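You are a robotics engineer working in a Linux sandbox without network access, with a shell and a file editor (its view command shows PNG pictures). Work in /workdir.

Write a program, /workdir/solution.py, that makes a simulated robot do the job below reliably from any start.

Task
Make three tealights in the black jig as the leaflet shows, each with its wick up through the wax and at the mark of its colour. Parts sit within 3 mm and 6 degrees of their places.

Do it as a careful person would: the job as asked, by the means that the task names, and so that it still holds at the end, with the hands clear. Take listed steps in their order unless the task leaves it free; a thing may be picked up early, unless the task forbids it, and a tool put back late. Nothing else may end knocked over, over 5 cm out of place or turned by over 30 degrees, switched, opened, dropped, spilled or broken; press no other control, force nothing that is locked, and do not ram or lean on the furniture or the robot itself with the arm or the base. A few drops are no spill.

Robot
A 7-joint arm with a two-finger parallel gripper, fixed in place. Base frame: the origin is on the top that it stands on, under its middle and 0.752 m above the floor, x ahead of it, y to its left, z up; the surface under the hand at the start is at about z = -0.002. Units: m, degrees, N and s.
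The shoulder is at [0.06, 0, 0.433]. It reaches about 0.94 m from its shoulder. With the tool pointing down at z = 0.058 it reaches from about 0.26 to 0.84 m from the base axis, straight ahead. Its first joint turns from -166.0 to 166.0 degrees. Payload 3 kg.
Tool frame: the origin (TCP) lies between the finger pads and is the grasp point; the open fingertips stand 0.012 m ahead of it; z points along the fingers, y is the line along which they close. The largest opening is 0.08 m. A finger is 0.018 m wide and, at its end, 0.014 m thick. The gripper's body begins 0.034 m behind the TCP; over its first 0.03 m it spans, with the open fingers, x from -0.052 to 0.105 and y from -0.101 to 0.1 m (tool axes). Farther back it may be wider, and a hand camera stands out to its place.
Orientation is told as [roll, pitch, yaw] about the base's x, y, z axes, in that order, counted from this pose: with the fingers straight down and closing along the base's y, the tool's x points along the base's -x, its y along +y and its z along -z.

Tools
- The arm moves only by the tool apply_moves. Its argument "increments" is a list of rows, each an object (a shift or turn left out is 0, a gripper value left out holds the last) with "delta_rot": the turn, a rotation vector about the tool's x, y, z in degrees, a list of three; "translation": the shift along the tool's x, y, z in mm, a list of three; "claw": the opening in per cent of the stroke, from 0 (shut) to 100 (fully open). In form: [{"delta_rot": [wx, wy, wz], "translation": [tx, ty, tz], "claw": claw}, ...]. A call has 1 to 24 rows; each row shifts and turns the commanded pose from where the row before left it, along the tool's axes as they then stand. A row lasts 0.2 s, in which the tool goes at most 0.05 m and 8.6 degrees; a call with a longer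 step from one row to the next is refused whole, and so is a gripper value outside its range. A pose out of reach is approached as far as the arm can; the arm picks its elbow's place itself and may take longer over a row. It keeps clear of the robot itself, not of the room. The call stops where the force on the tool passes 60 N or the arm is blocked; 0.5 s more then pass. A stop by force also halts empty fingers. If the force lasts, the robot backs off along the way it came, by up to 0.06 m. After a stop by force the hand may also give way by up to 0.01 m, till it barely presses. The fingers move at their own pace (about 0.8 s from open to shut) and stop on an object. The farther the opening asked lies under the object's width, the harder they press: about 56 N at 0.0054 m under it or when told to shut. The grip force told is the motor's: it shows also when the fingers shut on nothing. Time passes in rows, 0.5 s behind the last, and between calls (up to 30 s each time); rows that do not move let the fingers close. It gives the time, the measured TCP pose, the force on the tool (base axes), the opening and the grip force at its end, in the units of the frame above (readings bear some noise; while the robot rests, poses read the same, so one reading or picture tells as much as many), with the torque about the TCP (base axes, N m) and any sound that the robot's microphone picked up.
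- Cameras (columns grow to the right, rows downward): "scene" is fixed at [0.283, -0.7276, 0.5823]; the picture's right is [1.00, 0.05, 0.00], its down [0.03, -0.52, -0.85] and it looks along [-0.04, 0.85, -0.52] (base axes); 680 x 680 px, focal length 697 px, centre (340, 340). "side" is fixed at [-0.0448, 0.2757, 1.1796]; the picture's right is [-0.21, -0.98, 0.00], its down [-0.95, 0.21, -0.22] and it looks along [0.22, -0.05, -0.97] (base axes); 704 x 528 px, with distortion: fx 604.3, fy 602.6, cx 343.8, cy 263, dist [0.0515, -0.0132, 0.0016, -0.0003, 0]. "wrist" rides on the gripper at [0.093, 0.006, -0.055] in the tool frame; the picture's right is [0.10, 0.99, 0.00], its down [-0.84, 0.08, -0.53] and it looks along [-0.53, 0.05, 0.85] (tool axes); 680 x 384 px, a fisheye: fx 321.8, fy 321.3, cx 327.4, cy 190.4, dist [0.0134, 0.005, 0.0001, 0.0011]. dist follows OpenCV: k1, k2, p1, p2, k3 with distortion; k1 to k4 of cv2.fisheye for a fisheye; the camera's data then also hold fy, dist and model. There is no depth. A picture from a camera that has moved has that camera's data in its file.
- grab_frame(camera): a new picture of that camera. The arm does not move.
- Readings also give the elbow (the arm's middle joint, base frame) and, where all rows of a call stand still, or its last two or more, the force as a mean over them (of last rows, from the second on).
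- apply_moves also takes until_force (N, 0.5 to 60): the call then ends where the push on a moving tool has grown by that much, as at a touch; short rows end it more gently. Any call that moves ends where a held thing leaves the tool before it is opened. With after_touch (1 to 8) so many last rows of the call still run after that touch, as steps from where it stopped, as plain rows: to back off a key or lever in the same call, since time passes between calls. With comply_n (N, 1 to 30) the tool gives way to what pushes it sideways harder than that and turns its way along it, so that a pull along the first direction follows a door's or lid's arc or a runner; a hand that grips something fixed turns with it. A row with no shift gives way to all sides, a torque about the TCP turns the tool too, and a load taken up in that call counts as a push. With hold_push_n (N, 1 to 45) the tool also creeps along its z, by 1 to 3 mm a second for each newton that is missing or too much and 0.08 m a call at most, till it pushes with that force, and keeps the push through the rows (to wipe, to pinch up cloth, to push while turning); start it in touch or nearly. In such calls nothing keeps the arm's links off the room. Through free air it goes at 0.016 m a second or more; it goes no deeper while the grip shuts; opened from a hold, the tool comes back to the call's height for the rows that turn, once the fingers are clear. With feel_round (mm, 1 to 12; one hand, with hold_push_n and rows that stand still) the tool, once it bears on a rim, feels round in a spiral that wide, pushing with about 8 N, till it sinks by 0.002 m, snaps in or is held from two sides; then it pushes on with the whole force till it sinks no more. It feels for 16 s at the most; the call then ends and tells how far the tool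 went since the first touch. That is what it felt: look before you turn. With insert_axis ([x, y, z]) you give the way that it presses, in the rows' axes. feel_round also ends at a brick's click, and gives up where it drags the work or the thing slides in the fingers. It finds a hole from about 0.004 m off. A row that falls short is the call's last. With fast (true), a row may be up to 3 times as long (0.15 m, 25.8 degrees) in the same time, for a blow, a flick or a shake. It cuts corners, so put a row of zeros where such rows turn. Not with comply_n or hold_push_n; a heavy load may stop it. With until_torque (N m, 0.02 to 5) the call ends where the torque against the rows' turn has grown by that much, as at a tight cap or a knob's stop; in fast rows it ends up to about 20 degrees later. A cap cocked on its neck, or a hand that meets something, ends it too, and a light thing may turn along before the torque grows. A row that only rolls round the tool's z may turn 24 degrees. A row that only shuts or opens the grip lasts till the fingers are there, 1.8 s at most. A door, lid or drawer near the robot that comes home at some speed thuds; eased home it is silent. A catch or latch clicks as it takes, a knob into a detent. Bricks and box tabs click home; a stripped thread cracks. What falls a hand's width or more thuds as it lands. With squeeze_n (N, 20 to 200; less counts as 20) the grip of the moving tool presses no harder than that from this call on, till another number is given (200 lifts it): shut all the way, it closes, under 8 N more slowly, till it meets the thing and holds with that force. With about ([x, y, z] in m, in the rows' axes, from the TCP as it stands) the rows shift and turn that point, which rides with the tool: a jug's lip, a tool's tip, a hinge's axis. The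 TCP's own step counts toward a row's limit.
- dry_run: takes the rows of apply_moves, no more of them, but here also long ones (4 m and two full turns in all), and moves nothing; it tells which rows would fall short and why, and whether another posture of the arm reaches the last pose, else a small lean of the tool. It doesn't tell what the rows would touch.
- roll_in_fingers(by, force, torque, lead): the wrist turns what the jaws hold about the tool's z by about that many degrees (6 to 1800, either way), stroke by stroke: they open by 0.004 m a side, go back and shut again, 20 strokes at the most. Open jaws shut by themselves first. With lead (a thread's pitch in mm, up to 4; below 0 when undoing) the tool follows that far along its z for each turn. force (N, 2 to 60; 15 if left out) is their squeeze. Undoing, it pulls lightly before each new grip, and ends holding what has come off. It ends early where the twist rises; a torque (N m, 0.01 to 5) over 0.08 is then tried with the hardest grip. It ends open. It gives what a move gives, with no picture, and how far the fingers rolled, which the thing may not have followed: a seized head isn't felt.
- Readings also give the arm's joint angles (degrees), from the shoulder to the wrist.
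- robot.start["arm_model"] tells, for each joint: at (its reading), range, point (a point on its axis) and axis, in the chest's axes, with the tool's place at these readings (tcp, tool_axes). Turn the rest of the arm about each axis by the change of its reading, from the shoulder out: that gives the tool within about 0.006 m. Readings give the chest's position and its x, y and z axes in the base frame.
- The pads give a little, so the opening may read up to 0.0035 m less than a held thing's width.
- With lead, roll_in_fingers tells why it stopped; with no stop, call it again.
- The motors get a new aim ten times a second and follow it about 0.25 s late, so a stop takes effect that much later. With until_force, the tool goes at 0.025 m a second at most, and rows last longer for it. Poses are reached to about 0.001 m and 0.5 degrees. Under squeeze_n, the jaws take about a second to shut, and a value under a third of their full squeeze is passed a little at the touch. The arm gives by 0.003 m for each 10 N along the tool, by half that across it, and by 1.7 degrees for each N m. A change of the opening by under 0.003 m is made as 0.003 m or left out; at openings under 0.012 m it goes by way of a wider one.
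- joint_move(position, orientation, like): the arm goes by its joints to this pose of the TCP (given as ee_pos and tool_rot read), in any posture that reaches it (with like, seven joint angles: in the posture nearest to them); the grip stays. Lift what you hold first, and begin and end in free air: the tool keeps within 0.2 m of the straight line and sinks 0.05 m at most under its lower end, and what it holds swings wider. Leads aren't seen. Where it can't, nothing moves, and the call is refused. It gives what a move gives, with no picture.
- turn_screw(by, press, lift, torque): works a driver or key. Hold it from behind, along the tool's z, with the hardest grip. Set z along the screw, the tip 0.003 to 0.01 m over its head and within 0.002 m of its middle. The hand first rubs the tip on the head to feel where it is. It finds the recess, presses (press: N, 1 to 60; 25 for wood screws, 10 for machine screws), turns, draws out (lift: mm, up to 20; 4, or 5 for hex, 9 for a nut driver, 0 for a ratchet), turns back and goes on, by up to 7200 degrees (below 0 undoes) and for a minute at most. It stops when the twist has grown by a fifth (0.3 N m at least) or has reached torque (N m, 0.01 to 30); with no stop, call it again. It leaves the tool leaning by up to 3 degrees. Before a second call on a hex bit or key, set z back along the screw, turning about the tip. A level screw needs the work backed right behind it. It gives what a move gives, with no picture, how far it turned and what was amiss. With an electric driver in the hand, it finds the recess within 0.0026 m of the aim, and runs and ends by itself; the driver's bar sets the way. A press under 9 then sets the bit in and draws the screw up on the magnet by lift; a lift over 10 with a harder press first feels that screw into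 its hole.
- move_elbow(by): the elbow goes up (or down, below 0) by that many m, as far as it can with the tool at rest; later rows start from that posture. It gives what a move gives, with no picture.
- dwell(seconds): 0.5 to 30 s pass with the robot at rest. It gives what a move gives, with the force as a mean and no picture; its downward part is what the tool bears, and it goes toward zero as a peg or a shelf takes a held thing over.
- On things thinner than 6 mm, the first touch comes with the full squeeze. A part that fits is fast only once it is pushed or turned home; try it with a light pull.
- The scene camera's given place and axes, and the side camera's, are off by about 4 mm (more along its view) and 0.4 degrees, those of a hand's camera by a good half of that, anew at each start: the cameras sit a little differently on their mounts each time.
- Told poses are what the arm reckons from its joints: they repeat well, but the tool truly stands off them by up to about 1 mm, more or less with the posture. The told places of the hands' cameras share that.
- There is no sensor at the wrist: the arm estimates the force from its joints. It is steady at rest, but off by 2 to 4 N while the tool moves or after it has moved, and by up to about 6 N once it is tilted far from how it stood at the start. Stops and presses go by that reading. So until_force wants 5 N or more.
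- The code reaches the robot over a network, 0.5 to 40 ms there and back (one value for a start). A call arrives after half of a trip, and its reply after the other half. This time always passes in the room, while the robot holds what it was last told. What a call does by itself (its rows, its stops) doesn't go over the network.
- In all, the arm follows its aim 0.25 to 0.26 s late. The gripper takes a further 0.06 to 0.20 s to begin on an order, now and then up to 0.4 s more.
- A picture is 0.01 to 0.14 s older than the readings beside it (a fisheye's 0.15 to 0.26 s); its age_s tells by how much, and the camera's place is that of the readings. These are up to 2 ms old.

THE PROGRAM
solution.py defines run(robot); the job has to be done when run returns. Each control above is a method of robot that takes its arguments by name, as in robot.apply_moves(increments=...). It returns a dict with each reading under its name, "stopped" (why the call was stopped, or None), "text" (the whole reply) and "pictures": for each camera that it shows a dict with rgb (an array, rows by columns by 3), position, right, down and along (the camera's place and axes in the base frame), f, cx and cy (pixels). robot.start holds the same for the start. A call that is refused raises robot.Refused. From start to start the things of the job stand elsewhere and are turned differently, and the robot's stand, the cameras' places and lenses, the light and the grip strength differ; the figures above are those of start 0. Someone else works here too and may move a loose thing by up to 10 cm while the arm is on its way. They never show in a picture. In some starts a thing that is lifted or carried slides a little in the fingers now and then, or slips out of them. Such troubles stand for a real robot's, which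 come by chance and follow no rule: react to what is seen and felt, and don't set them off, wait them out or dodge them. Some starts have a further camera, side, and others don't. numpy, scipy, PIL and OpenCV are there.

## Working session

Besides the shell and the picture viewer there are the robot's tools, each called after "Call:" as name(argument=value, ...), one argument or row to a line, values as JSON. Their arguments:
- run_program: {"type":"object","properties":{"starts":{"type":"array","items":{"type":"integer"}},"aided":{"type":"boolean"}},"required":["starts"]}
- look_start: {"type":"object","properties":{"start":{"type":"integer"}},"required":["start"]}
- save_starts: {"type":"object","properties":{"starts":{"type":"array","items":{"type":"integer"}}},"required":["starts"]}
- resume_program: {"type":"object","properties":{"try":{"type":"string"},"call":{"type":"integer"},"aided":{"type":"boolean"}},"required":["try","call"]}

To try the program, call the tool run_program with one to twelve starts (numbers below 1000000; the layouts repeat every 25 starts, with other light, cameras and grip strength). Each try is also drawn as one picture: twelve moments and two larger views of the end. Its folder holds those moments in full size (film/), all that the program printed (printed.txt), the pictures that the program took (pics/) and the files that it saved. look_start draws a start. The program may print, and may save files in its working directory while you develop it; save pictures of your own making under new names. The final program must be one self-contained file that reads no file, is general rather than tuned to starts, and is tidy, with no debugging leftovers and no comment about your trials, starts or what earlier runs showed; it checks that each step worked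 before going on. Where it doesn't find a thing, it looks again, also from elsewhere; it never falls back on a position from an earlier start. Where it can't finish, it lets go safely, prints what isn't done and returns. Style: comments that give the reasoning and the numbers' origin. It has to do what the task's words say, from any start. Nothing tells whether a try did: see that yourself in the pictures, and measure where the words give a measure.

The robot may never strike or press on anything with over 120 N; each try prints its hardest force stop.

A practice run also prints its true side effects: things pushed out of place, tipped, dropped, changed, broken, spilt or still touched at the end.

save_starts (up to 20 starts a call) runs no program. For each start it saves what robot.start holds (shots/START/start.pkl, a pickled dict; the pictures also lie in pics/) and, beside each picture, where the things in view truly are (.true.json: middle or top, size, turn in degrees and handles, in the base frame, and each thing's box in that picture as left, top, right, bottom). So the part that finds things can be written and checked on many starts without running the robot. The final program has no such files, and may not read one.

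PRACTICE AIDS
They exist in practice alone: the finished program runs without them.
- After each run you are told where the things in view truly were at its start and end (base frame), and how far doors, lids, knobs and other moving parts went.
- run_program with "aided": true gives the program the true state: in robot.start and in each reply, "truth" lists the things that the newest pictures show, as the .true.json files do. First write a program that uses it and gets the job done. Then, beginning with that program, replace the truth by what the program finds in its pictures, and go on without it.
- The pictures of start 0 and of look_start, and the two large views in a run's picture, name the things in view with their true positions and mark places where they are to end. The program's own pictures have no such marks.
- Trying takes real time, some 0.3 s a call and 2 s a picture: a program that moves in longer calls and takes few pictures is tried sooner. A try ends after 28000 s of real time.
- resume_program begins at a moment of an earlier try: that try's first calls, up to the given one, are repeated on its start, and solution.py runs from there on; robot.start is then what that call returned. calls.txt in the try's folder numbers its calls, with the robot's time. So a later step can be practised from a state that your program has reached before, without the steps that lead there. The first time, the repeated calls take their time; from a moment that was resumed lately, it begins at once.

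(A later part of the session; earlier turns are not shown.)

```bash
cd /workdir && cat src/00_head.py src/10_view.py src/20_shapes.py src/30_find.py
```

```text
"""Make three tealights in the black jig: all cups, then all wicks, then the wax.

Everything is found with the wrist camera. A sweep round the base gives the jig,
a map of the room and the rough places of the parts. Outlines of the known shapes
are fitted to the edges in several pictures, which also calibrates the camera on
its bracket. Each part is measured again just before it is gripped, once more in
the fingers over its pocket, and a last time after it has been let go.

Lengths are in metres and angles in radians, unless a name or comment says otherwise.
"""
from collections import Counter
from contextlib import suppress
from copy import copy
from dataclasses import dataclass, replace
from functools import lru_cache
from itertools import combinations, islice

import cv2
import numpy as np
from scipy import ndimage
from scipy.linalg import block_diag
from scipy.optimize import least_squares
from scipy.spatial.transform import Rotation

MM = 0.001
DEG = np.pi / 180
UP = np.array([0.0, 0.0, 1.0])
TOOL_DOWN = np.diag([-1.0, 1.0, -1.0])  # the tool's axes at roll = pitch = yaw = 0
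SHOULDER = np.array([0.06, 0.0, 0.0])   # foot of the first joint's axis
STROKE = 80 * MM
FINGERTIP = 12 * MM                     # ahead of the TCP

# The robot's own stand, measured in rectified pictures: a raised plate and a pole on it.
PLATE = np.array([[-0.2, -0.135, 0.068], [0.15, 0.217, 0.102]])
POLE, POLE_RADIUS, COLUMN_RADIUS = np.array([-0.165, 0.17]), 0.045, 0.07

# The kit at its nominal size, measured in rectified close-ups. All of it is larger
# or smaller by one common factor, which the fit of the jig gives.
JIG_SIZE = np.array([220, 90, 25]) * MM
PITCH = 70 * MM                         # from pocket to pocket, and mark to mark
POCKET_Y, POCKET_RADIUS, POCKET_DEPTH = 8 * MM, 21.4 * MM, 10 * MM
MARK_Y, MARK_SIZE, MARK_RISE = -31 * MM, np.array([32.2, 16.2]) * MM, 0.4 * MM
COLOURS = ("green", "yellow", "red")    # from the least red to the reddest
KINDS = ("cup", "wick", "wax")          # in the leaflet's order
RADIUS = {"cup": 19.5 * MM, "wick": 7.5 * MM, "wax": 18 * MM}   # wick: of its tab
HEIGHT = {"cup": 24 * MM, "wick": 40 * MM, "wax": 21 * MM}
CUP_WALL, CUP_FLOOR, CUP_FILLET = 0.5 * MM, 1 * MM, 0.65 * MM
CUP_RING, CUP_RING_HEIGHT = 8.6 * MM, 1.5 * MM  # on the cup's floor; it centres the tab
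ROD_RADIUS, TAB_HEIGHT = 1.3 * MM, 1 * MM
WAX_CHAMFER, WAX_HOLE, WAX_FUNNEL = 0.8 * MM, 2.1 * MM, 6.1 * MM  # the funnel is underneath
BOARD_HEIGHT = 10.5 * MM                # both boards; they don't scale with the kit


class Trouble(Exception):
    """A step did not work; the message says which."""


def unit(v):
    return v / (np.linalg.norm(v, axis=-1, keepdims=True) + 1e-12)


def turn(vector):
    """Rotation matrices of rotation vectors."""
    return Rotation.from_rotvec(vector).as_matrix()


def heading(angle):
    """Level unit vectors."""
    return np.stack([np.cos(angle), np.sin(angle), np.zeros_like(angle)], -1)


def frame_on(axis):
    """Axes with z along the given one and y level."""
    side = np.cross(UP, axis)
    side = unit(side) if np.linalg.norm(side) > 1e-6 else np.array([0.0, 1.0, 0.0])
    return np.column_stack([np.cross(side, axis), side, axis])


def lattice(*axes):
    """All combinations of the given values, one per row."""
    return np.stack(np.meshgrid(*axes, indexing="ij"), -1).reshape(-1, len(axes))


def tool_axes(yaw, lean, roll=0.0):
    """Tool axes from upright. A positive lean raises the camera's side of the hand."""
    angles = np.stack(np.broadcast_arrays(yaw, lean, roll), -1)
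    return Rotation.from_euler("ZYX", angles).as_matrix() @ TOOL_DOWN


def alike(axes, other, angle):
    """Which of some sets of axes are turned by less than this angle from another."""
    return np.sum(axes * other, (-2, -1)) > 1 + 2 * np.cos(angle)


def bearing(point):
    """Direction of a point as seen from the first joint."""
    return np.arctan2(point[..., 1] - SHOULDER[1], point[..., 0] - SHOULDER[0])


# ---------------------------------------------------------------------------------
# Pictures
# ---------------------------------------------------------------------------------

def sample(image, pixels, how=cv2.INTER_LINEAR):
    """Values of an image at a 2-d array of (column, row) positions."""
    return cv2.remap(image, pixels.astype(np.float32), None, how,
                     borderMode=cv2.BORDER_REPLICATE)


def chroma(rgb):
    """Red against green and yellow against blue, as log ratios, which shade leaves alone."""
    r, g, b = np.moveaxis(np.log(np.asarray(rgb, np.float32) + 8), -1, 0)
    return np.stack([r - g, (r + g) / 2 - b], -1)


class Mount:
    """The wrist camera's place on the hand: as told, and the correction found for it."""

    def __init__(self, picture, tcp, axes):
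        self.offset = axes.T @ (picture["position"] - tcp)
        self.axes = axes.T @ np.column_stack([picture[k] for k in ("right", "down", "along")])
        self.correct(np.zeros(6))

    def correct(self, error):
        self.error, self.shift, self.twist = error, error[:3], turn(error[3:])


@lru_cache(maxsize=10)  # as many as one fit uses; all of a survey's would fill the memory
def channels(data, shape):
    """A picture's brightness and two colour differences. Colour counts more, as shadows have none."""
    mix = np.array([[1 / 3, 1 / 3, 1 / 3], [1, -1, 0], [0.5, 0.5, -1]], np.float32)
    return cv2.GaussianBlur(np.frombuffer(data, np.uint8).reshape(shape) @ mix.T, (0, 0), 0.7)


class View:
    """One fisheye picture of the wrist camera, with the hand's state when it was taken."""

    def __init__(self, picture, mount, gap):
        self.data = np.asarray(picture["rgb"], np.uint8).tobytes()
        self.rgb = np.frombuffer(self.data, np.uint8).reshape(np.shape(picture["rgb"]))
        self.mount, self.wobble = mount, 0.6 * MM  # how far its place may be off
        u, _, v = np.linalg.svd(np.column_stack([picture[k] for k in ("right", "down", "along")]))
        self.told_axes, self.told_place = u @ v, np.array(picture["position"], float)
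        self.focal = np.array([picture["f"], picture["fy"]])
        self.centre = np.array([picture["cx"], picture["cy"]])
        self.dist = picture["dist"]
        self.tool = self.told_axes @ mount.axes.T
        self.tcp = self.told_place - self.tool @ mount.offset

        # Usable pixels: inside the lens's circle, and not behind the fingers or the palm.
        rows, columns = np.indices(self.rgb.shape[:2])
        outer = np.hypot(columns - self.centre[0], rows - self.centre[1]) > 300
        black = outer & (self.smooth[..., 0] < 10)
        self.usable = 1 - cv2.dilate(black.astype(np.uint8), np.ones((9, 9), np.uint8))
        self.usable[[0, 1, -2, -1]] = self.usable[:, [0, 1, -2, -1]] = 0
        for side in (-1, 1):
            pad = lattice([-10, 10], [-2, 16], [-8, 13.5])
            shank = np.vstack([lattice([-11, 11], [2, 17], [-5]),
                               lattice([-12, 12], [-1, 29], [-25, -45])])
            for block in (pad, shank):
                block = (block * MM + [0, gap / 2, 0]) * [1, side, 1]
                self.hide(self.tcp + block @ self.tool.T)
        for y in range(-100, 100, 20):
            self.hide(self.tcp + lattice([-22, 22], [y, y + 20], [-31, -60]) * MM @ self.tool.T)

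    @property
    def smooth(self):
        return channels(self.data, self.rgb.shape)

    @property
    def place(self):
        return self.told_place + self.told_axes @ self.mount.shift

    @property
    def axes(self):
        return self.told_axes @ self.mount.twist

    def project(self, points):
        local = (points - self.place) @ self.axes
        off_axis = np.hypot(local[..., 0], local[..., 1]) + 1e-12
        angle = np.arctan2(off_axis, local[..., 2])
        bent = angle * np.polyval([*self.dist[::-1], 1.0], angle ** 2)
        return local[..., :2] * (bent / off_axis)[..., None] * self.focal + self.centre

    def hide(self, points):
        """Leave out the pixels that the convex hull of these points covers."""
        hull = cv2.convexHull(np.round(self.project(points)).astype(np.int32))
        cv2.fillConvexPoly(self.usable, hull, 0)

    def without(self, parts):
        """This view, less what these parts hide."""
        view = copy(self)
        view.usable = self.usable.copy()
        for part in parts:
            view.hide(part.hull(1.5 * MM))
        return view

    def shows(self, points, pixels=None):
        """Which points fall on usable pixels and aren't hidden by the robot's plate."""
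        pixels = self.project(points) if pixels is None else pixels
        column, row = np.moveaxis(np.round(pixels).astype(int), -1, 0)
        rows, columns = self.usable.shape
        shown = self.usable[np.clip(row, 0, rows - 1), np.clip(column, 0, columns - 1)] > 0
        sight = self.place - points
        for height in PLATE[:, 2]:
            if self.place[2] > height:
                crossing = points + sight * ((height - points[..., 2]) / sight[..., 2])[..., None]
                inside = (crossing > PLATE[0] - 3 * MM) & (crossing < PLATE[1] + 3 * MM)
                shown &= ~(inside[..., 0] & inside[..., 1])
        return shown

    def colours(self, points):
        """The colours at those of the points that the picture shows."""
        return sample(self.rgb, self.project(points)[None])[0][self.shows(points)]

    def trace(self, outline):
        """An outline's pixels, normals, half widths and weights in this picture."""
        pixels = self.project(outline[:, :3])
        along = (self.project(outline[:, :3] + 0.01 * outline[:, 3:6]) - pixels) / 0.01
        normals = unit(along[:, ::-1] * [1, -1])
        halves = outline[:, 6] * self.focal[0] / np.linalg.norm(outline[:, :3] - self.place, axis=1)
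        weights = outline[:, 7] * np.linalg.norm(along, axis=1) * self.shows(outline[:, :3], pixels)
        return pixels, normals, halves, weights

    def edges_near(self, pixels, normals, halves, reach):
        """How far along each normal the best edge lies, and how clear it is (0 to 1).

        A point with a half width looks for a line instead: two opposite edges, which
        blur keeps at least 1.2 pixels from its middle.
        """
        steps = np.arange(-reach - 0.5, reach + 0.75, 0.5)
        spots = pixels[:, None] + steps[:, None] * normals[:, None]
        across, along = normals[:, None], normals[:, None, ::-1] * [1, -1]
        flank = np.where(halves > 0, (halves ** 3 + 1.2 ** 3) ** (1 / 3), 0)[:, None, None] * across

        def slope(at, way):
            return sum(sample(self.smooth, at + side + way / 2, cv2.INTER_CUBIC)
                       - sample(self.smooth, at + side - way / 2, cv2.INTER_CUBIC)
                       for side in (-0.7 * along, 0.7 * along)) / 2

        power = np.sum(slope(spots - flank, across) * slope(spots + flank, across), -1)
        power *= np.where(halves > 0, -1, 1)[:, None]
        power -= 3 * np.sum(slope(spots + flank, along) ** 2, -1)  # none at 30 degrees askew
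        strength = np.sqrt(np.maximum(power, 0))
        before, here, after = strength[:, :-2], strength[:, 1:-1], strength[:, 2:]
        # Grain and wood figure make slopes of up to about 1.5 levels + 2 % per pixel.
        noise = 1.5 + 0.02 * sample(self.smooth, pixels[:, None])[..., 0]
        clarity = here ** 2 / (here ** 2 + noise ** 2) * ((here >= before) & (here > after))
        merit = clarity * here ** 0.5 * np.exp(-0.5 * (steps[1:-1] / reach) ** 2)
        best = np.arange(len(pixels)), merit.argmax(1)
        bend = np.maximum(2 * here[best] - before[best] - after[best], 1e-6)
        fraction = np.clip(0.25 * (after[best] - before[best]) / bend, -0.25, 0.25)
        return steps[1:-1][best[1]] + fraction, clarity[best]


# ---------------------------------------------------------------------------------
# Shapes, and fitting their outlines to pictures
# ---------------------------------------------------------------------------------
# An outline has one row for each short piece of edge: its middle (3), its run (3),
# half its width if it is a thin line, and a weight that is 0 where it is hidden.

def pieces(points, runs, weight=1.0, half=0.0):
    outline = np.empty((len(points), 8))
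    outline[:, :3], outline[:, 3:6], outline[:, 6], outline[:, 7] = points, runs, half, weight
    return outline


def line(start, end, count, weight=1.0, half=0.0):
    run = (end - start) / count
    return pieces(start + np.arange(0.5, count)[:, None] * run, run, weight, half)


def circle(centre, axes, radius, count, weight=1.0, half=0.0):
    angles = np.arange(0.5, count) * 2 * np.pi / count
    runs = heading(angles + np.pi / 2) @ axes.T * 2 * np.pi * radius / count
    return pieces(centre + radius * heading(angles) @ axes.T, runs, weight, half)


def seen_through(outline, eye, axis, centre, radius):
    """The outline without what lies behind a round opening and doesn't show through it."""
    depth, sight = (centre - outline[:, :3]) @ axis, eye - outline[:, :3]
    crossing = outline[:, :3] + sight * (depth / np.maximum(sight @ axis, 1e-6))[:, None]
    outline[:, 7] *= (depth < 0) | (np.linalg.norm(crossing - centre, axis=1) < radius)
    return outline


@dataclass(eq=False)
class Part:
    """A cup, wick or wax blank. Its axis points to what should be its top."""
    kind: str
    centre: np.ndarray
    axis: np.ndarray
    scale: float
    colour: str = ""
    mouth: tuple = ()  # centre and radius of the level opening that it sits in, if any
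    match: float = 0.0
    evidence: float = 0.0

    @property
    def radius(self):
        return RADIUS[self.kind] * self.scale

    @property
    def height(self):
        return HEIGHT[self.kind] * self.scale

    @property
    def top(self):
        return self.centre + self.axis * self.height / 2

    @property
    def foot(self):
        return self.centre - self.axis * self.height / 2

    @property
    def tilt(self):
        return np.arccos(np.clip(self.axis[2], -1, 1))

    @property
    def standing(self):
        """Upright, or propped up so that it can be taken by its top."""
        return bool(self.tilt < 50 * DEG)

    @property
    def width(self):
        """What the fingers close on."""
        return 2 * (ROD_RADIUS * self.scale if self.kind == "wick" else self.radius)

    def suits(self, seat):
        return (self.kind, self.colour) == (seat.kind, seat.colour)

    def varied(self, change):
        """Shifted by the first three numbers, its axis nudged by the other three."""
        return replace(self, centre=self.centre + change[:3], axis=unit(self.axis + change[3:]))

    def carried(self, axes, shift):
        """Turned by these axes about the origin, then shifted."""
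        return replace(self, centre=axes @ self.centre + shift, axis=axes @ self.axis, mouth=())

    def hull(self, margin=0.0):
        ring = heading(np.arange(16) * np.pi / 8) @ frame_on(self.axis).T
        return np.vstack([self.foot - margin * self.axis + (self.radius + margin) * ring,
< truncated lines 343-496 >
...   x = np.zeros(len(basis) + 7 * len(views))
    for reach in reaches:
        offsets, slopes, weights, clarity, thin, pixel_size = (
            np.concatenate(m) for m in zip(*(measure(k, view, reach) for k, view in enumerate(views))))
        step = np.zeros(len(x))
        for tolerance in reach * np.array([1.0, 0.5, 0.35, 0.25, 0.25]):
            # Edges of other things fade out as outliers; 2 pixels of edge count as one reading.
            trust = weights * clarity / 2 / (1 + ((offsets - slopes @ step) / tolerance) ** 2) ** 2
            step = np.linalg.solve((slopes.T * trust) @ slopes + np.eye(len(x)),
                                   (slopes.T * trust) @ offsets - x)
        x = x + step
    found = weights * clarity * np.exp(-0.5 * ((offsets - slopes @ step) / 0.6) ** 2)
    # Lines and edges have to show both: a board's edge looks like a rod without its tab,
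    # and a cup upside down like one without its ring.
    match = min(factor * found[group].sum() / (weights[group].sum() + 5)
                for group, factor in ((thin, 1.5), (~thin, 1.5), (slice(None), 1.0))
                if weights[group].sum() >= 0.15 * weights.sum())
    evidence = (found - weights / 4) @ pixel_size / len(views)  # a quarter finds an edge by chance
    return replace(realise(x[:len(basis)]), match=match, evidence=evidence)


# ---------------------------------------------------------------------------------
# Finding the jig and the parts
# ---------------------------------------------------------------------------------

def level_grid(centre, reach, cell):
    """A level square of points, as an image whose rows go along x and columns along y."""
    steps = np.arange(-round(reach / cell), round(reach / cell) + 1) * cell
    return centre + lattice(steps, steps, [0.0]).reshape(len(steps), len(steps), 3)


def best_views(views, point, count, room=25 * MM):
    """The nearest views that show a point with its surroundings, from different sides."""
    around = point + room * heading(np.arange(6) * np.pi / 3)
    chosen = []
    for view in sorted(views, key=lambda v: np.linalg.norm(v.place - point)):
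        sight = unit(view.place - point)
        if view.shows(around).all() and all(
                sight @ unit(other.place - point) < np.cos(8 * DEG) for other in chosen):
            chosen.append(view)
    return chosen[:count]


def guess_jigs(view):
    """The jig, both ways round, wherever a view shows three bright marks in a row on black."""
    cell = 1.5 * MM
    grid = level_grid(np.array([*view.place[:2], JIG_SIZE[2]]), 0.45, cell)
    pixels = view.project(grid)
    bright = cv2.GaussianBlur(sample(view.rgb, pixels).max(2).astype(np.float32), (0, 0), 0.7)
    ground = cv2.morphologyEx(bright, cv2.MORPH_OPEN, np.ones((17, 17)))  # wider than a mark
    peak = cv2.dilate(bright, np.ones((5, 5)))
    blobs = (bright > 1.3 * ground + 5) & (2 * bright > ground + peak) & view.shows(grid, pixels)
    blobs = cv2.morphologyEx(blobs.astype(np.uint8), cv2.MORPH_OPEN, np.ones((5, 5)))
    _, _, stats, middles = cv2.connectedComponentsWithStats(blobs)
    sizes = stats[:, cv2.CC_STAT_AREA] * cell ** 2 / MARK_SIZE.prod()
    marks = [grid[0, 0] + [row * cell, column * cell, 0]
             for column, row in middles[(sizes > 0.5) & (sizes < 1.6)]]
    for a, b in combinations(marks, 2):
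        scale, middle = np.linalg.norm(b - a) / (2 * PITCH), (a + b) / 2
        if 0.8 < scale < 1.2 and min(np.linalg.norm(mark - middle) for mark in marks) < 5 * MM:
            for yaw in np.arctan2(*(b - a)[1::-1]) + np.array([0, np.pi]):
                yield Jig(middle - scale * MARK_Y * heading(yaw + np.pi / 2), yaw, scale)


def find_jig(views):
    """The jig, or None. The leaflet's drawings of it fail, as they don't lie level in all views."""
    guesses = []
    for view in views:
        for jig in guess_jigs(view):
            if sum(np.abs(other.marks - jig.marks).max() < 0.02 for other in guesses) < 2:
                guesses.append(jig)
    fitted = [fit(jig, seen, [0.01, 0.01, 0.01, 0.1, 0.05], (7, 5, 3, 2, 1.5))
              for jig in guesses if len(seen := best_views(views, jig.centre, 4, 50 * MM)) >= 2]
    return max((jig for jig in fitted if jig.match > 0.3), key=lambda jig: jig.match, default=None)


def calibrate(jig, views):
    """Fit the jig and the camera's correction together: to the marks' middles, then to all edges."""
    mount, sightings = views[0].mount, []
    spread = np.array([0.02, 0.02, 0.01, 0.1, 0.05] + [2.5 * MM, 2.5 * MM, 4 * MM] + [0.25 * DEG] * 3)
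    for view in views:
        sightings += [(view, view.project(guess.marks)) for guess in guess_jigs(view)
                      if np.abs(guess.marks - jig.marks).max() < 0.04]

    def misses(x):
        mount.correct((x * spread)[5:])
        marks = jig.varied(x * spread).marks
        return np.concatenate([x] + [(view.project(marks) - pixels).ravel() for view, pixels in sightings])

    change = least_squares(misses, np.zeros(len(spread)), loss="soft_l1").x * spread
    mount.correct(change[5:])
    return fit(jig.varied(change), views, spread[:5], (6, 4, 3, 2, 1.5), spread[5:])


def median_colour(views, points):
    colours = [colour for view in views for colour in view.colours(points)]
    return np.median(colours, 0) if colours else np.zeros(3)


def read_marks(jig, views):
    """The colour name of each pocket, and each colour's chroma in this light ("" is grey)."""
    def tint(x):
        spots = lattice(np.linspace(-8, 8, 5), np.linspace(-4, 4, 3)) * MM + [x, MARK_Y]
        seen = best_views(views, jig.point(x, MARK_Y), 6)
        return chroma(median_colour(seen, np.array([jig.point(*spot) for spot in spots])))

    tints = [tint(x) for x in (-PITCH, 0, PITCH)]
    redness = np.argsort(np.argsort([t[0] for t in tints]))
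    names = [COLOURS[rank] for rank in redness]
    return names, {**dict(zip(names, tints)), "": (tint(-PITCH / 2) + tint(PITCH / 2)) / 2}


def edge_field(view, grid):
    """The edges that a view shows on a grid of points.

    Gives their clarity (0 to 1), their doubled direction as a complex number of that
    size, and where the view shows the grid at all.
    """
    pixels = view.project(grid)
    middle = grid[grid.shape[0] // 2, grid.shape[1] // 2]
    density = (np.linalg.norm(grid[0, 1] - grid[0, 0]) * view.focal[0]
               / np.linalg.norm(middle - view.place))  # pixels to a cell
    image = sample(cv2.GaussianBlur(view.smooth, (0, 0), 0.45 * density), pixels)
    down, right = (cv2.Scharr(image, -1, *order) / 32 for order in ((0, 1), (1, 0)))
    direction = np.sum((down + 1j * right) ** 2, -1)
    power = np.sum(down ** 2 + right ** 2, -1)
    shown = cv2.erode(view.shows(grid, pixels).astype(np.uint8), np.ones((3, 3)))
    gain = shown / (power + (2 + 0.03 * image[..., 0]) ** 2)
    return power * gain, direction * gain, shown


def likely_spots(views, centre, reach):
    """Places where edges of all directions crowd together, as at a small thing; best first."""
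    cell = 1.5 * MM
    grid = level_grid(centre, reach, cell)
    total, weights = np.zeros((2,) + grid.shape[:2], np.float32)
    for view in views:
        # Beyond 60 degrees from straight down, a view is too flat to be of use.
        span = 1.75 * (view.place[2] - centre[2])
        low, high = (np.clip((view.place[:2] + side - grid[0, 0, :2]) / cell, 0, len(grid)).astype(int)
                     for side in (-span, span))
        if min(high - low) < 20:
            continue
        window = slice(low[0], high[0]), slice(low[1], high[1])
        clarity, direction, shown = edge_field(view, grid[window])
        blur = [cv2.GaussianBlur(a, (0, 0), 8 * MM / cell)
                for a in (np.abs(direction) * clarity, direction.real * clarity, direction.imag * clarity)]
        weight = (cv2.erode(shown, np.ones((15, 15)))
                  / np.sum((grid[window] - view.place) ** 2, -1) ** 3)
        total[window] += weight * (blur[0] - np.hypot(blur[1], blur[2]))
        weights[window] += weight
    crowding = cv2.GaussianBlur(total / (weights + 1e-6), (0, 0), 3 * MM / cell)
    peaks = (crowding == cv2.dilate(crowding, np.ones((17, 17)))) & (crowding > 0.025)
    return grid[peaks][np.argsort(-crowding[peaks])]


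def resting_axes(kind):
    """Ways a part may lie: upright, propped on a board's edge, on its side, or upside down."""
    tilts = ((0, 1), (25, 12), (80, 32), (99, 32), (115, 32)) if kind == "wick" else (
        (0, 1), (30, 10), (60, 12), (90, 16), (150, 8), (180, 1))
    return [np.cos(tilt * DEG) * UP + np.sin(tilt * DEG) * way
            for tilt, count in tilts for way in heading(np.arange(count) * 2 * np.pi / count)]


def guess_parts(views, spot, floors, scale):
    """For each kind of part, the poses near a spot whose outlines meet the most edges."""
    size = 75
    steps = np.arange(-size, size + 1) * MM
    shifts = lattice(*[np.arange(-28, 29, 2) * MM] * 2, np.array(floors) - floors[0])
    patches = []
    for view in views:
        # A patch square to the line of sight, 1 mm to a cell: there a small shift of the
        # part only shifts its outline, so one outline serves for all shifts.
        axes = frame_on(unit(view.place - spot))
        grid = spot + (lattice(steps, steps) @ axes[:, :2].T).reshape(len(steps), -1, 3)
        direction = ndimage.gaussian_filter(edge_field(view, grid)[1], 1.0)
        moves = np.round(shifts @ axes[:, :2] / MM).astype(int) @ [len(steps), 1]
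        moves, which = np.unique(moves, return_inverse=True)
        patches.append((view.place, axes, direction.ravel(), moves, which))

    guesses = []
    for kind in RADIUS:
        scored = []
        for axis in resting_axes(kind):
            part = Part(kind, spot, axis, scale)
            part.centre = spot + (floors[0] - part.hull()[:, 2].min()) * UP
            score, length = np.zeros(len(shifts)), 0.0
            for eye, axes, direction, moves, which in patches:
                outline = part.outline(eye)
                outline = outline[outline[:, 7] > 0]
                local, distance = (outline[:, :3] - spot) @ axes, np.linalg.norm(eye - spot)
                cells = local[:, :2] * distance / (distance - local[:, 2:]) / MM + size
                cells = np.round(cells).astype(int) @ [len(steps), 1]
                runs = outline[:, 3:6] @ axes[:, :2] @ [1, 1j] / MM
                wanted = -outline[:, 7] * np.conj(runs) ** 2 / (np.abs(runs) + 1e-9)
                found = direction.take(moves[:, None] + cells, mode="clip")
                score += (found @ wanted.astype(np.complex64)).real[which]
                length += np.abs(wanted).sum()
            part.centre = part.centre + shifts[score.argmax()]
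            scored.append((score.max() / length, part))
        others = sorted(scored[1:], key=lambda entry: -entry[0])[:3]
        guesses += [part for score, part in scored[:1] + others if score > 0.17]
    return guesses


def runs_on(wick, views):
    """Whether a supposed wick goes on beyond its tip, as a printed line or a board's edge does."""
    beyond = line(wick.top + 3 * MM * wick.axis, wick.top + 15 * MM * wick.axis, 6, half=wick.width / 2)
    found = length = 0.0
    for view in views:
        pixels, normals, halves, weights = view.trace(beyond)
        found += weights @ view.edges_near(pixels, normals, halves, 2)[1]
        length += weights.sum()
    return found > 0.4 * length


def open_at_top(cup, views):
    """Whether a cup's axis points to its open end, by the end that a view shows best.

    The base mirrors its surroundings evenly, to 3 % of its brightness; the inside varies by over 10 %.
    """
    view = max(views, key=lambda view: abs(unit(view.place - cup.centre) @ cup.axis))
    faces_top = (view.place - cup.centre) @ cup.axis > 0
    grid = lattice(*[np.linspace(-1, 1, 13)] * 2)
    grid = grid[np.linalg.norm(grid, axis=1) < 1]
    spots = (cup.top if faces_top else cup.foot) + 0.8 * cup.radius * grid @ frame_on(cup.axis)[:, :2].T
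    brightness = np.log(sample(view.rgb, view.project(spots)[None])[0].mean(1) + 8)
    uneven = np.std(brightness - grid @ np.linalg.lstsq(grid, brightness - brightness.mean(), rcond=None)[0])
    return faces_top == (uneven > 0.06)


def right_way_round(part, views):
    """A drum's silhouette is alike both ways round, so this goes by its faces."""
    if part.kind == "wick" or part.kind == "cup" and open_at_top(part, views):
        return part
    flipped = fit(replace(part, axis=-part.axis), views, [MM] * 3 + [0] * 3)
    # Wax has a small hole on top and a wide one underneath; in doubt, it is the right way up.
    return flipped if part.kind == "cup" else max(
        part, flipped, key=lambda wax: wax.evidence + 3 * MM * wax.axis[2])


def refit_held(part, view):
    """A held part as one picture shows it. It may have slid or swung between the pads."""
    x, y, z = view.tool.T
    swing = np.cross(y, part.axis)
    steady = fit(part, [view], block_diag(np.eye(3) * MM, 1.5 * DEG * swing))
    if part.evidence < 13 * MM:
        return steady  # so little of it shows past the fingers that other edges would fit better
    slid = [fit(part.varied(np.concatenate([(across * x + along * z) * MM, angle * DEG * swing])), [view],
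                block_diag([3 * MM * x, MM * y, 3 * MM * z], 5 * DEG * swing), (9, 6, 4, 2.5, 1.5))
            for across, along, angle in lattice([-5, 0, 5], [-1, 3, 7], [-12, 0, 12])]

    def merit(fitted):
        """A slide has to fit clearly better, the more so the farther it is."""
        way = np.linalg.norm(fitted.centre - part.centre)
        return max(fitted.evidence, 0) * (1 - 0.2 * (fitted is not steady) - 0.02 * way / MM) - way

    return max([steady, *slid], key=merit)


def fit_in_seat(seat, views):
    """A part in its pocket, where it may sit to one side or have stuck on its way down."""
    spread = [1.5 * MM] * 3 + [2 * DEG] * 3
    shifts = np.vstack([lattice([0], [0], [0, 5, 10]), lattice([-2, 2], [-2, 2], [0])]) * MM
    fits = [fit(replace(seat, centre=seat.centre + shift), views, spread) for shift in shifts]
    if seat.kind != "wick" and max(fitted.match for fitted in fits) < 0.6:
        # A drum with one edge caught on the opening tips in till it jams, at about 20 degrees.
        for way in heading(np.arange(10) * 36 * DEG):
            edge, tip = seat.radius * way, turn(20 * DEG * np.cross(way, UP))
            centre = seat.mouth[0] + edge + tip @ (seat.height / 2 * UP - edge)
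            fits.append(fit(replace(seat, centre=centre, axis=tip @ UP), views, 2 * np.array(spread)))
    # The cup's rim passes for the edge of wax that sits 2 mm higher. So one fit searches
    # only close to the seat, and the farther ones have to fit better.
    return max([fit(seat, views, spread, (2, 1.5)), *fits], key=lambda fitted: max(fitted.evidence, 0) * (
        1 - 0.04 * min(np.linalg.norm(fitted.centre - seat.centre) / MM, 3)))
```

```bash
cd /workdir && sed -n 85,245p src/20_shapes.py; cat src/45_scene.py
```

```text
    def hull(self, margin=0.0):
        ring = heading(np.arange(16) * np.pi / 8) @ frame_on(self.axis).T
        return np.vstack([self.foot - margin * self.axis + (self.radius + margin) * ring,
                          self.top + margin * self.axis + (self.width / 2 + margin) * ring])

    def distance(self, points):
        """From points to the part's surface."""
        height = (points - self.foot) @ self.axis
        out = np.sqrt(np.maximum(np.sum((points - self.foot) ** 2, -1) - height ** 2, 0))

        def to_cylinder(radius, length):
            return np.hypot(np.maximum(out - radius, 0), height - np.clip(height, 0, length))

        return np.minimum(to_cylinder(self.width / 2, self.height),
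                          to_cylinder(self.radius, TAB_HEIGHT))

    def outline(self, eye):
        outline = self.free_outline(eye)
        return seen_through(outline, eye, UP, *self.mouth) if self.mouth else outline

    def free_outline(self, eye):
        toward = eye - self.centre
        rise = toward @ self.axis
        out = np.linalg.norm(toward - rise * self.axis)
        front = unit(toward - rise * self.axis)
        axes = np.column_stack([front, np.cross(self.axis, front), self.axis])
        if self.kind == "wick":
            rod = ROD_RADIUS * self.scale
            return np.vstack([  # in a cup the tab doesn't show: it is steel on steel
                circle(self.foot + TAB_HEIGHT / 2 * self.axis, axes, self.radius, 20, not self.mouth),
                line(self.foot + 0.2 * self.height * self.axis, self.top, 14, 2.0, rod),
                line(self.top - rod * axes[:, 1], self.top + rod * axes[:, 1], 1)])

        # A cup's outside mirrors what is round it, so its sides and its foot count for less.
        outside = 0.6 if self.kind == "cup" else 1.0
        graze = np.arccos(min(1.0, self.radius / max(out, 1e-9)))
        right, left = self.radius * heading(np.array([graze, -graze])) @ axes.T
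        outline = [line(self.foot + right, self.top + right, 5, outside * (graze > 0)),
                   line(self.top + left, self.foot + left, 5, outside * (graze > 0))]
        for sign, end in ((1, self.top), (-1, self.foot)):
            facing = sign * rise > self.height / 2
            edge = circle(end, axes, self.radius, 36)
            spokes = (edge[:, :3] - end) / self.radius
            near = spokes @ front > np.cos(graze)
            if self.kind == "cup":
                edge[:, 7] = 1.0 if facing else outside / 2 * near
                edge[:, :3] += -CUP_WALL / 2 * spokes if sign > 0 else CUP_FILLET * self.axis
            else:
                # Wax shows its silhouette only, made by one or the other edge of the chamfer.
                edge[:, 7] = near != facing
                flat = np.abs(unit(np.cross(edge[:, 3:6], eye - edge[:, :3])) @ self.axis) > 0.707
                edge[:, :3] -= WAX_CHAMFER * np.where(flat[:, None], spokes, sign * self.axis)
                hole = (WAX_HOLE if sign > 0 else WAX_FUNNEL) * self.scale
                outline.append(circle(end, axes, hole, 10, 1.5 * facing))
            outline.append(edge)
        if self.kind == "cup":
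            ring = circle(self.foot + 1.5 * CUP_FLOOR * self.axis, axes, CUP_RING * self.scale, 20, 1, 0.4 * MM)
            outline.append(seen_through(ring, eye, self.axis, self.top, self.radius - 2 * MM))
        return np.vstack(outline)


@dataclass(eq=False)
class Jig:
    """The jig, placed by the middle of its top face. Its pockets are numbered along its x."""
    centre: np.ndarray
    yaw: float
    scale: float
    match: float = 0.0
    evidence: float = 0.0

    @property
    def axes(self):
        return turn(self.yaw * UP)

    @property
    def marks(self):
        return np.array([self.point(x, MARK_Y) for x in (-PITCH, 0, PITCH)])

    def point(self, x, y):
        return self.centre + self.scale * self.axes @ [x, y, 0]

    def pocket(self, slot):
        return self.point((slot - 1) * PITCH, POCKET_Y)

    def varied(self, change):
        return Jig(self.centre + change[:3], self.yaw + change[3], self.scale + change[4])

    def distance(self, points):
        half = JIG_SIZE * self.scale / 2
        local = (points - self.centre) @ self.axes + half[2] * UP
        return np.linalg.norm(np.maximum(np.abs(local) - half, 0), axis=-1)

    def outline(self, _eye):
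        outline = JIG_OUTLINE.copy()
        outline[:, :3] = self.centre + self.scale * outline[:, :3] @ self.axes.T
        outline[:, 3:6] = self.scale * outline[:, 3:6] @ self.axes.T
        return outline


def rectangle(centre, size, weight):
    corners = [centre + np.array([a * size[0] / 2, b * size[1] / 2, 0])
               for a, b in ((1, 1), (-1, 1), (-1, -1), (1, -1), (1, 1))]
    return np.vstack([line(a, b, int(np.sqrt(np.linalg.norm(b - a) / MM) * 1.3), weight)
                      for a, b in zip(corners, corners[1:])])


# The bright marks are the surest edges; the others are black on black in places.
JIG_OUTLINE = np.vstack(
    [rectangle([0, 0, 0], JIG_SIZE, 0.3)]
    + [rectangle([x, MARK_Y, MARK_RISE], MARK_SIZE, 1.0) for x in (-PITCH, 0, PITCH)]
    + [circle([x, POCKET_Y, 0], np.eye(3), POCKET_RADIUS, 24, 0.2) for x in (-PITCH, 0, PITCH)])


def fit(shape, views, spread, reaches=(5, 3, 2, 1.5), mount_spread=()):
    """Move a shape till its outline lies on the edges in all the views.

    spread is how far each of its numbers may be off (0 holds it), or a matrix of such
    changes; reaches are the pixels searched in each round. With mount_spread, the
    camera's correction is fitted along with it. The result's match is the share of its
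    outline that was found, and its evidence the length found beyond chance.
    """
    mount, count = views[0].mount, np.shape(spread)[-1]
    error = mount.error
    basis = spread if np.ndim(spread) == 2 else np.diag([*spread, *mount_spread])
    basis = basis[basis.any(1)]
    # The arm stands a little off its told pose, so each of several views may shift by itself.
    wobble = np.repeat([views[0].wobble, 0.2 * DEG], 3) * (len(views) > 1)

    def realise(x):
        change = x @ basis
        if len(mount_spread):
            mount.correct(error + change[count:])
        return shape.varied(change[:count])

    def shifted(outline, by):
        shift = by[:3] + (outline[:, :3] - shape.centre) @ np.cross(by[3:], np.eye(3))
        return np.hstack([outline[:, :3] + shift, outline[:, 3:]])

    def measure(k, view, reach):
        """In one view: the offsets to the edges, their slopes by x, and how much each counts."""
        (swell, *own), common = len(basis) + 7 * k + np.arange(7), x[:len(basis)]
        outline = shifted(realise(common).outline(view.place), x[own] * wobble)
        pixels, normals, halves, weights = view.trace(outline)
        offsets, clarity = view.edges_near(pixels, normals, halves, reach)
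        nudged = [view.project(shifted(outline, by)[:, :3]) for by in 1e-3 * np.diag(wobble)]
        for nudge in 1e-3 * np.eye(len(basis)):
            outline = shifted(realise(common + nudge).outline(view.place), x[own] * wobble)
            nudged.append(view.project(outline[:, :3]))
        slopes = np.zeros((len(pixels), len(x)))
        slopes[:, [*own, *range(len(basis))]] = np.sum((nudged - pixels) * normals, -1).T / 1e-3
        # Glare and blur make a thing look larger or smaller by about half a pixel.
        slopes[:, swell] = 0.5 * (halves == 0)
        offsets -= slopes[:, swell] * x[swell]
        pixel_size = np.linalg.norm(outline[:, :3] - view.place, axis=1) / view.focal[0]
        return offsets, slopes, weights, clarity, halves > 0, pixel_size

    x = np.zeros(len(basis) + 7 * len(views))
    for reach in reaches:
        offsets, slopes, weights, clarity, thin, pixel_size = (
            np.concatenate(m) for m in zip(*(measure(k, view, reach) for k, view in enumerate(views))))
        step = np.zeros(len(x))
class Scene:
    """All that is known of the work: the room, the jig, what is in it, and the loose parts."""

    # A part's belief is in metres of outline: over 0.03 for a real one seen from close by,
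    # while folds and shadows seldom reach half of that.
    LIKELY, SURE = 0.006, 0.018

    def __init__(self):
        self.room, self.jig = Room(), None
        self.colours, self.tints = COLOURS, {}
        self.loose, self.seated = [], [[], [], []]

    def note_jig(self, jig, views):
        self.jig, (self.colours, self.tints) = jig, read_marks(jig, views)

    def map_room(self, views):
        self.room.find_table(views, self.jig, self.tints[""])
        self.room.measure_clutter(views)
        self.room.rebuild(self.shapes())

    def sure_parts(self):
        return [part for part in self.loose if self.belief(part) > self.SURE]

    def shapes(self):
        return [self.jig, *self.sure_parts(), *sum(self.seated, [])]

    def seat(self, kind, slot, jig=None):
        """The part as it should end up, centred in the cup if that is there already."""
        jig = jig or self.jig
        foot = jig.pocket(slot) - POCKET_DEPTH * jig.scale * UP
        mouth = jig.pocket(slot), 0.0
        if self.seated[slot]:
            foot[:2] += (self.seated[slot][0].top - self.jig.pocket(slot))[:2]
        if kind != "cup":
            mouth = foot + HEIGHT["cup"] * jig.scale * UP, RADIUS["cup"] * jig.scale - MM
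            foot[2] += CUP_FLOOR + CUP_RING_HEIGHT * (kind == "wax")
        return Part(kind, foot + HEIGHT[kind] * jig.scale / 2 * UP, UP, jig.scale,
                    self.colours[slot] * (kind == "wax"), mouth)

    def move_jig(self, jig):
        axes = jig.axes @ self.jig.axes.T
        shift = jig.centre - axes @ self.jig.centre
        self.jig, self.seated = jig, [[p.carried(axes, shift) for p in stack] for stack in self.seated]

    def expect(self, part):
        """Note a loose part that left the fingers, as the first one to look for."""
        self.loose.append(replace(part, match=1.0, evidence=1.0))

    @staticmethod
    def belief(part):
        """Most parts stand upright, and many a corner suggests a cup that is tipped at an odd angle."""
        odd = part.kind == "cup" and abs(part.tilt - 90 * DEG) > 3 * DEG
        prior = 1.5 if part.tilt < 3 * DEG else 0.65 if odd else 1.0
        return prior * part.match * part.evidence

    def colour_of(self, part, views):
        """The mark whose hue a drum has, or "" if it is closer to grey."""
        face = part.top if part.tilt < 45 * DEG else part.centre
        spots = face + 0.5 * part.radius * heading(np.arange(12) * np.pi / 6)
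        tint = (chroma(median_colour(views, spots)) - self.tints[""]) @ [1, 1j]
        for name in self.colours:
            ratio = tint / ((self.tints[name] - self.tints[""]) @ [1, 1j])
            if 0.55 < abs(ratio) < 2.5 and abs(np.angle(ratio)) < 20 * DEG:
                return name
        return ""

    def part_at(self, spot, views):
        """Every part that the views suggest near a spot, each fitted and of a fitting colour."""
        floors = [self.room.table, self.room.table + BOARD_HEIGHT]
        if self.jig.distance(spot) < 25 * MM:
            floors += [self.jig.centre[2], self.seat("cup", 0).top[2]]
        for guess in guess_parts(views, spot, floors, self.jig.scale):
            part = fit(guess, views, [3 * MM] * 3 + [0.2 * (guess.tilt > 0)] * 3, (5, 3, 2, 1.5))
            if part.kind != "wick":
                part.colour = self.colour_of(part, views)
            elif runs_on(part, views):
                continue
            rests = (floors[0] - 6 * MM < part.hull()[:, 2].min() < floors[-1] + 6 * MM
                     and self.jig.distance(part.centre + 3 * MM * UP) > 0)  # not an empty pocket
            if rests and bool(part.colour) == (part.kind == "wax") and self.belief(part) > self.LIKELY:
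                yield right_way_round(part, views)

    def update(self, views, centre, reach):
        """Find the loose parts round a point; they replace what was known there. Gives them."""
        room, centre = self.room, np.array([*centre[:2], self.room.table + 20 * MM])
        found, seated = [], sum(self.seated, [])
        known = [[*part.centre[:2], centre[2]] for part in self.sure_parts()]
        spots = np.array([centre, *known, *likely_spots(views, centre, reach)])
        for spot in spots[room.may_hold_part(spots) & (np.abs(spots - centre).max(1) < reach)]:
            explained = any(part.distance(spot) < 6 * MM for part in found
                            if self.belief(part) > 3 * self.SURE)
            if not explained and len(seen := best_views(views, spot, 3)) >= 2:
                found += self.part_at(spot, seen)
        kept = []
        for part in sorted(found, key=self.belief, reverse=True):
            rivals = kept + seated + (self.sure_parts() if self.belief(part) < self.SURE else [])
            if not any(overlap(part, other) for other in rivals):
                kept.append(part)
        self.loose = kept + [old for old in self.loose
                             if np.linalg.norm((old.centre - centre)[:2]) > 30 * MM
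                             and not any(overlap(old, part) for part in kept)]
        room.rebuild(self.shapes())
        return kept

    def jig_in(self, view):
        """The jig as one view alone has it."""
        return fit(self.jig, [view.without(sum(self.seated, []))],
                   [2 * MM, 2 * MM, 0.7 * MM, 0.01, 0], (7, 5, 3, 2, 1.5))

    def read_pocket(self, slot, count, views):
        """Note which of that many parts sit right in a pocket. Gives one that has to come out, if any."""
        for view in views:
            if (jig := self.jig_in(view)).match > 0.5:  # the jig tells where the camera really was
                view.told_place = view.told_place + self.jig.pocket(slot) - jig.pocket(slot)
                view.wobble = 0.2 * MM
        before, wrong = self.seated[slot], None
        stack = self.seated[slot] = []
        for level, kind in enumerate(KINDS[:count]):
            seat = self.seat(kind, slot)
            if kind == "wick" and count == len(KINDS):
                seat.mouth = self.seat("wax", slot).top, 0.0
            part = fit_in_seat(seat, views)
            if kind == "wax":
                part.colour = self.colour_of(part, views)
            log_part(f"check {slot} off {(part.centre - seat.centre) * 1e3}", part)
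            # 3 mm and 6 degrees are allowed. A part under another one has passed this before, and
            # now shows too little of itself for more than a rough look.
            error = max(np.linalg.norm(part.centre - seat.centre) / (2.8 * MM), part.tilt / (5.5 * DEG))
            there = part.match > (0.2 if kind == "wick" else 0.45) and bool(part.colour) == (kind == "wax")
            if there and len(stack) == level and part.suits(seat) and error < 1 + (level < count - 1):
                stack.append(part)
                continue
            others = [other for other in self.part_at(seat.centre, views)
                      if other.kind == kind and self.belief(other) > self.SURE / 2
                      and other.distance(seat.centre) < 15 * MM]
            wrong = max(others + [part] * int(there), key=self.belief, default=wrong)
        if wrong:  # it hides the parts under it, which are looked at again once it is out
            stack += before[len(stack):KINDS.index(wrong.kind)]
        return wrong

    def free_spots(self, kind):
        """Places to stand a part on: bare table, or for a wick the jig, which leaves room under the hand."""
        room = self.room
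        radius, angle = lattice(np.arange(0.3, 0.62, 0.03), np.arange(-120, 91, 4) * DEG).T
        spots = SHOULDER + radius[:, None] * heading(angle) + room.table * UP
        around = spots + 35 * MM * heading(np.arange(8) * np.pi / 4)[:, None]
        spots = spots[(room.bare & room.on_table)[room.index(around, room.FINE)].all(0)]
        free = np.min([room.distance(spots + 50 * MM * UP)] + [s.distance(spots) for s in self.shapes()], 0)
        cost = np.linalg.norm(spots - self.jig.centre, axis=1) / 5 - np.minimum(free, 0.12)
        chosen = [self.jig.point(side * PITCH / 2, -27 * MM) for side in (-1, 1)] * (kind == "wick")
        for _ in range(3):
            chosen.append(spots[cost.argmin()])
            cost += np.linalg.norm(spots - chosen[-1], axis=1) < 0.12
        return np.array(chosen)


def overlap(a, b):
    """Whether two parts would take up the same space."""
    return min(a.distance(np.linspace(b.foot, b.top, 5)).min(),
               b.distance(np.linspace(a.foot, a.top, 5)).min()) < (
                   4 * MM if "wick" in (a.kind, b.kind) and a.kind != b.kind else 11 * MM)
```

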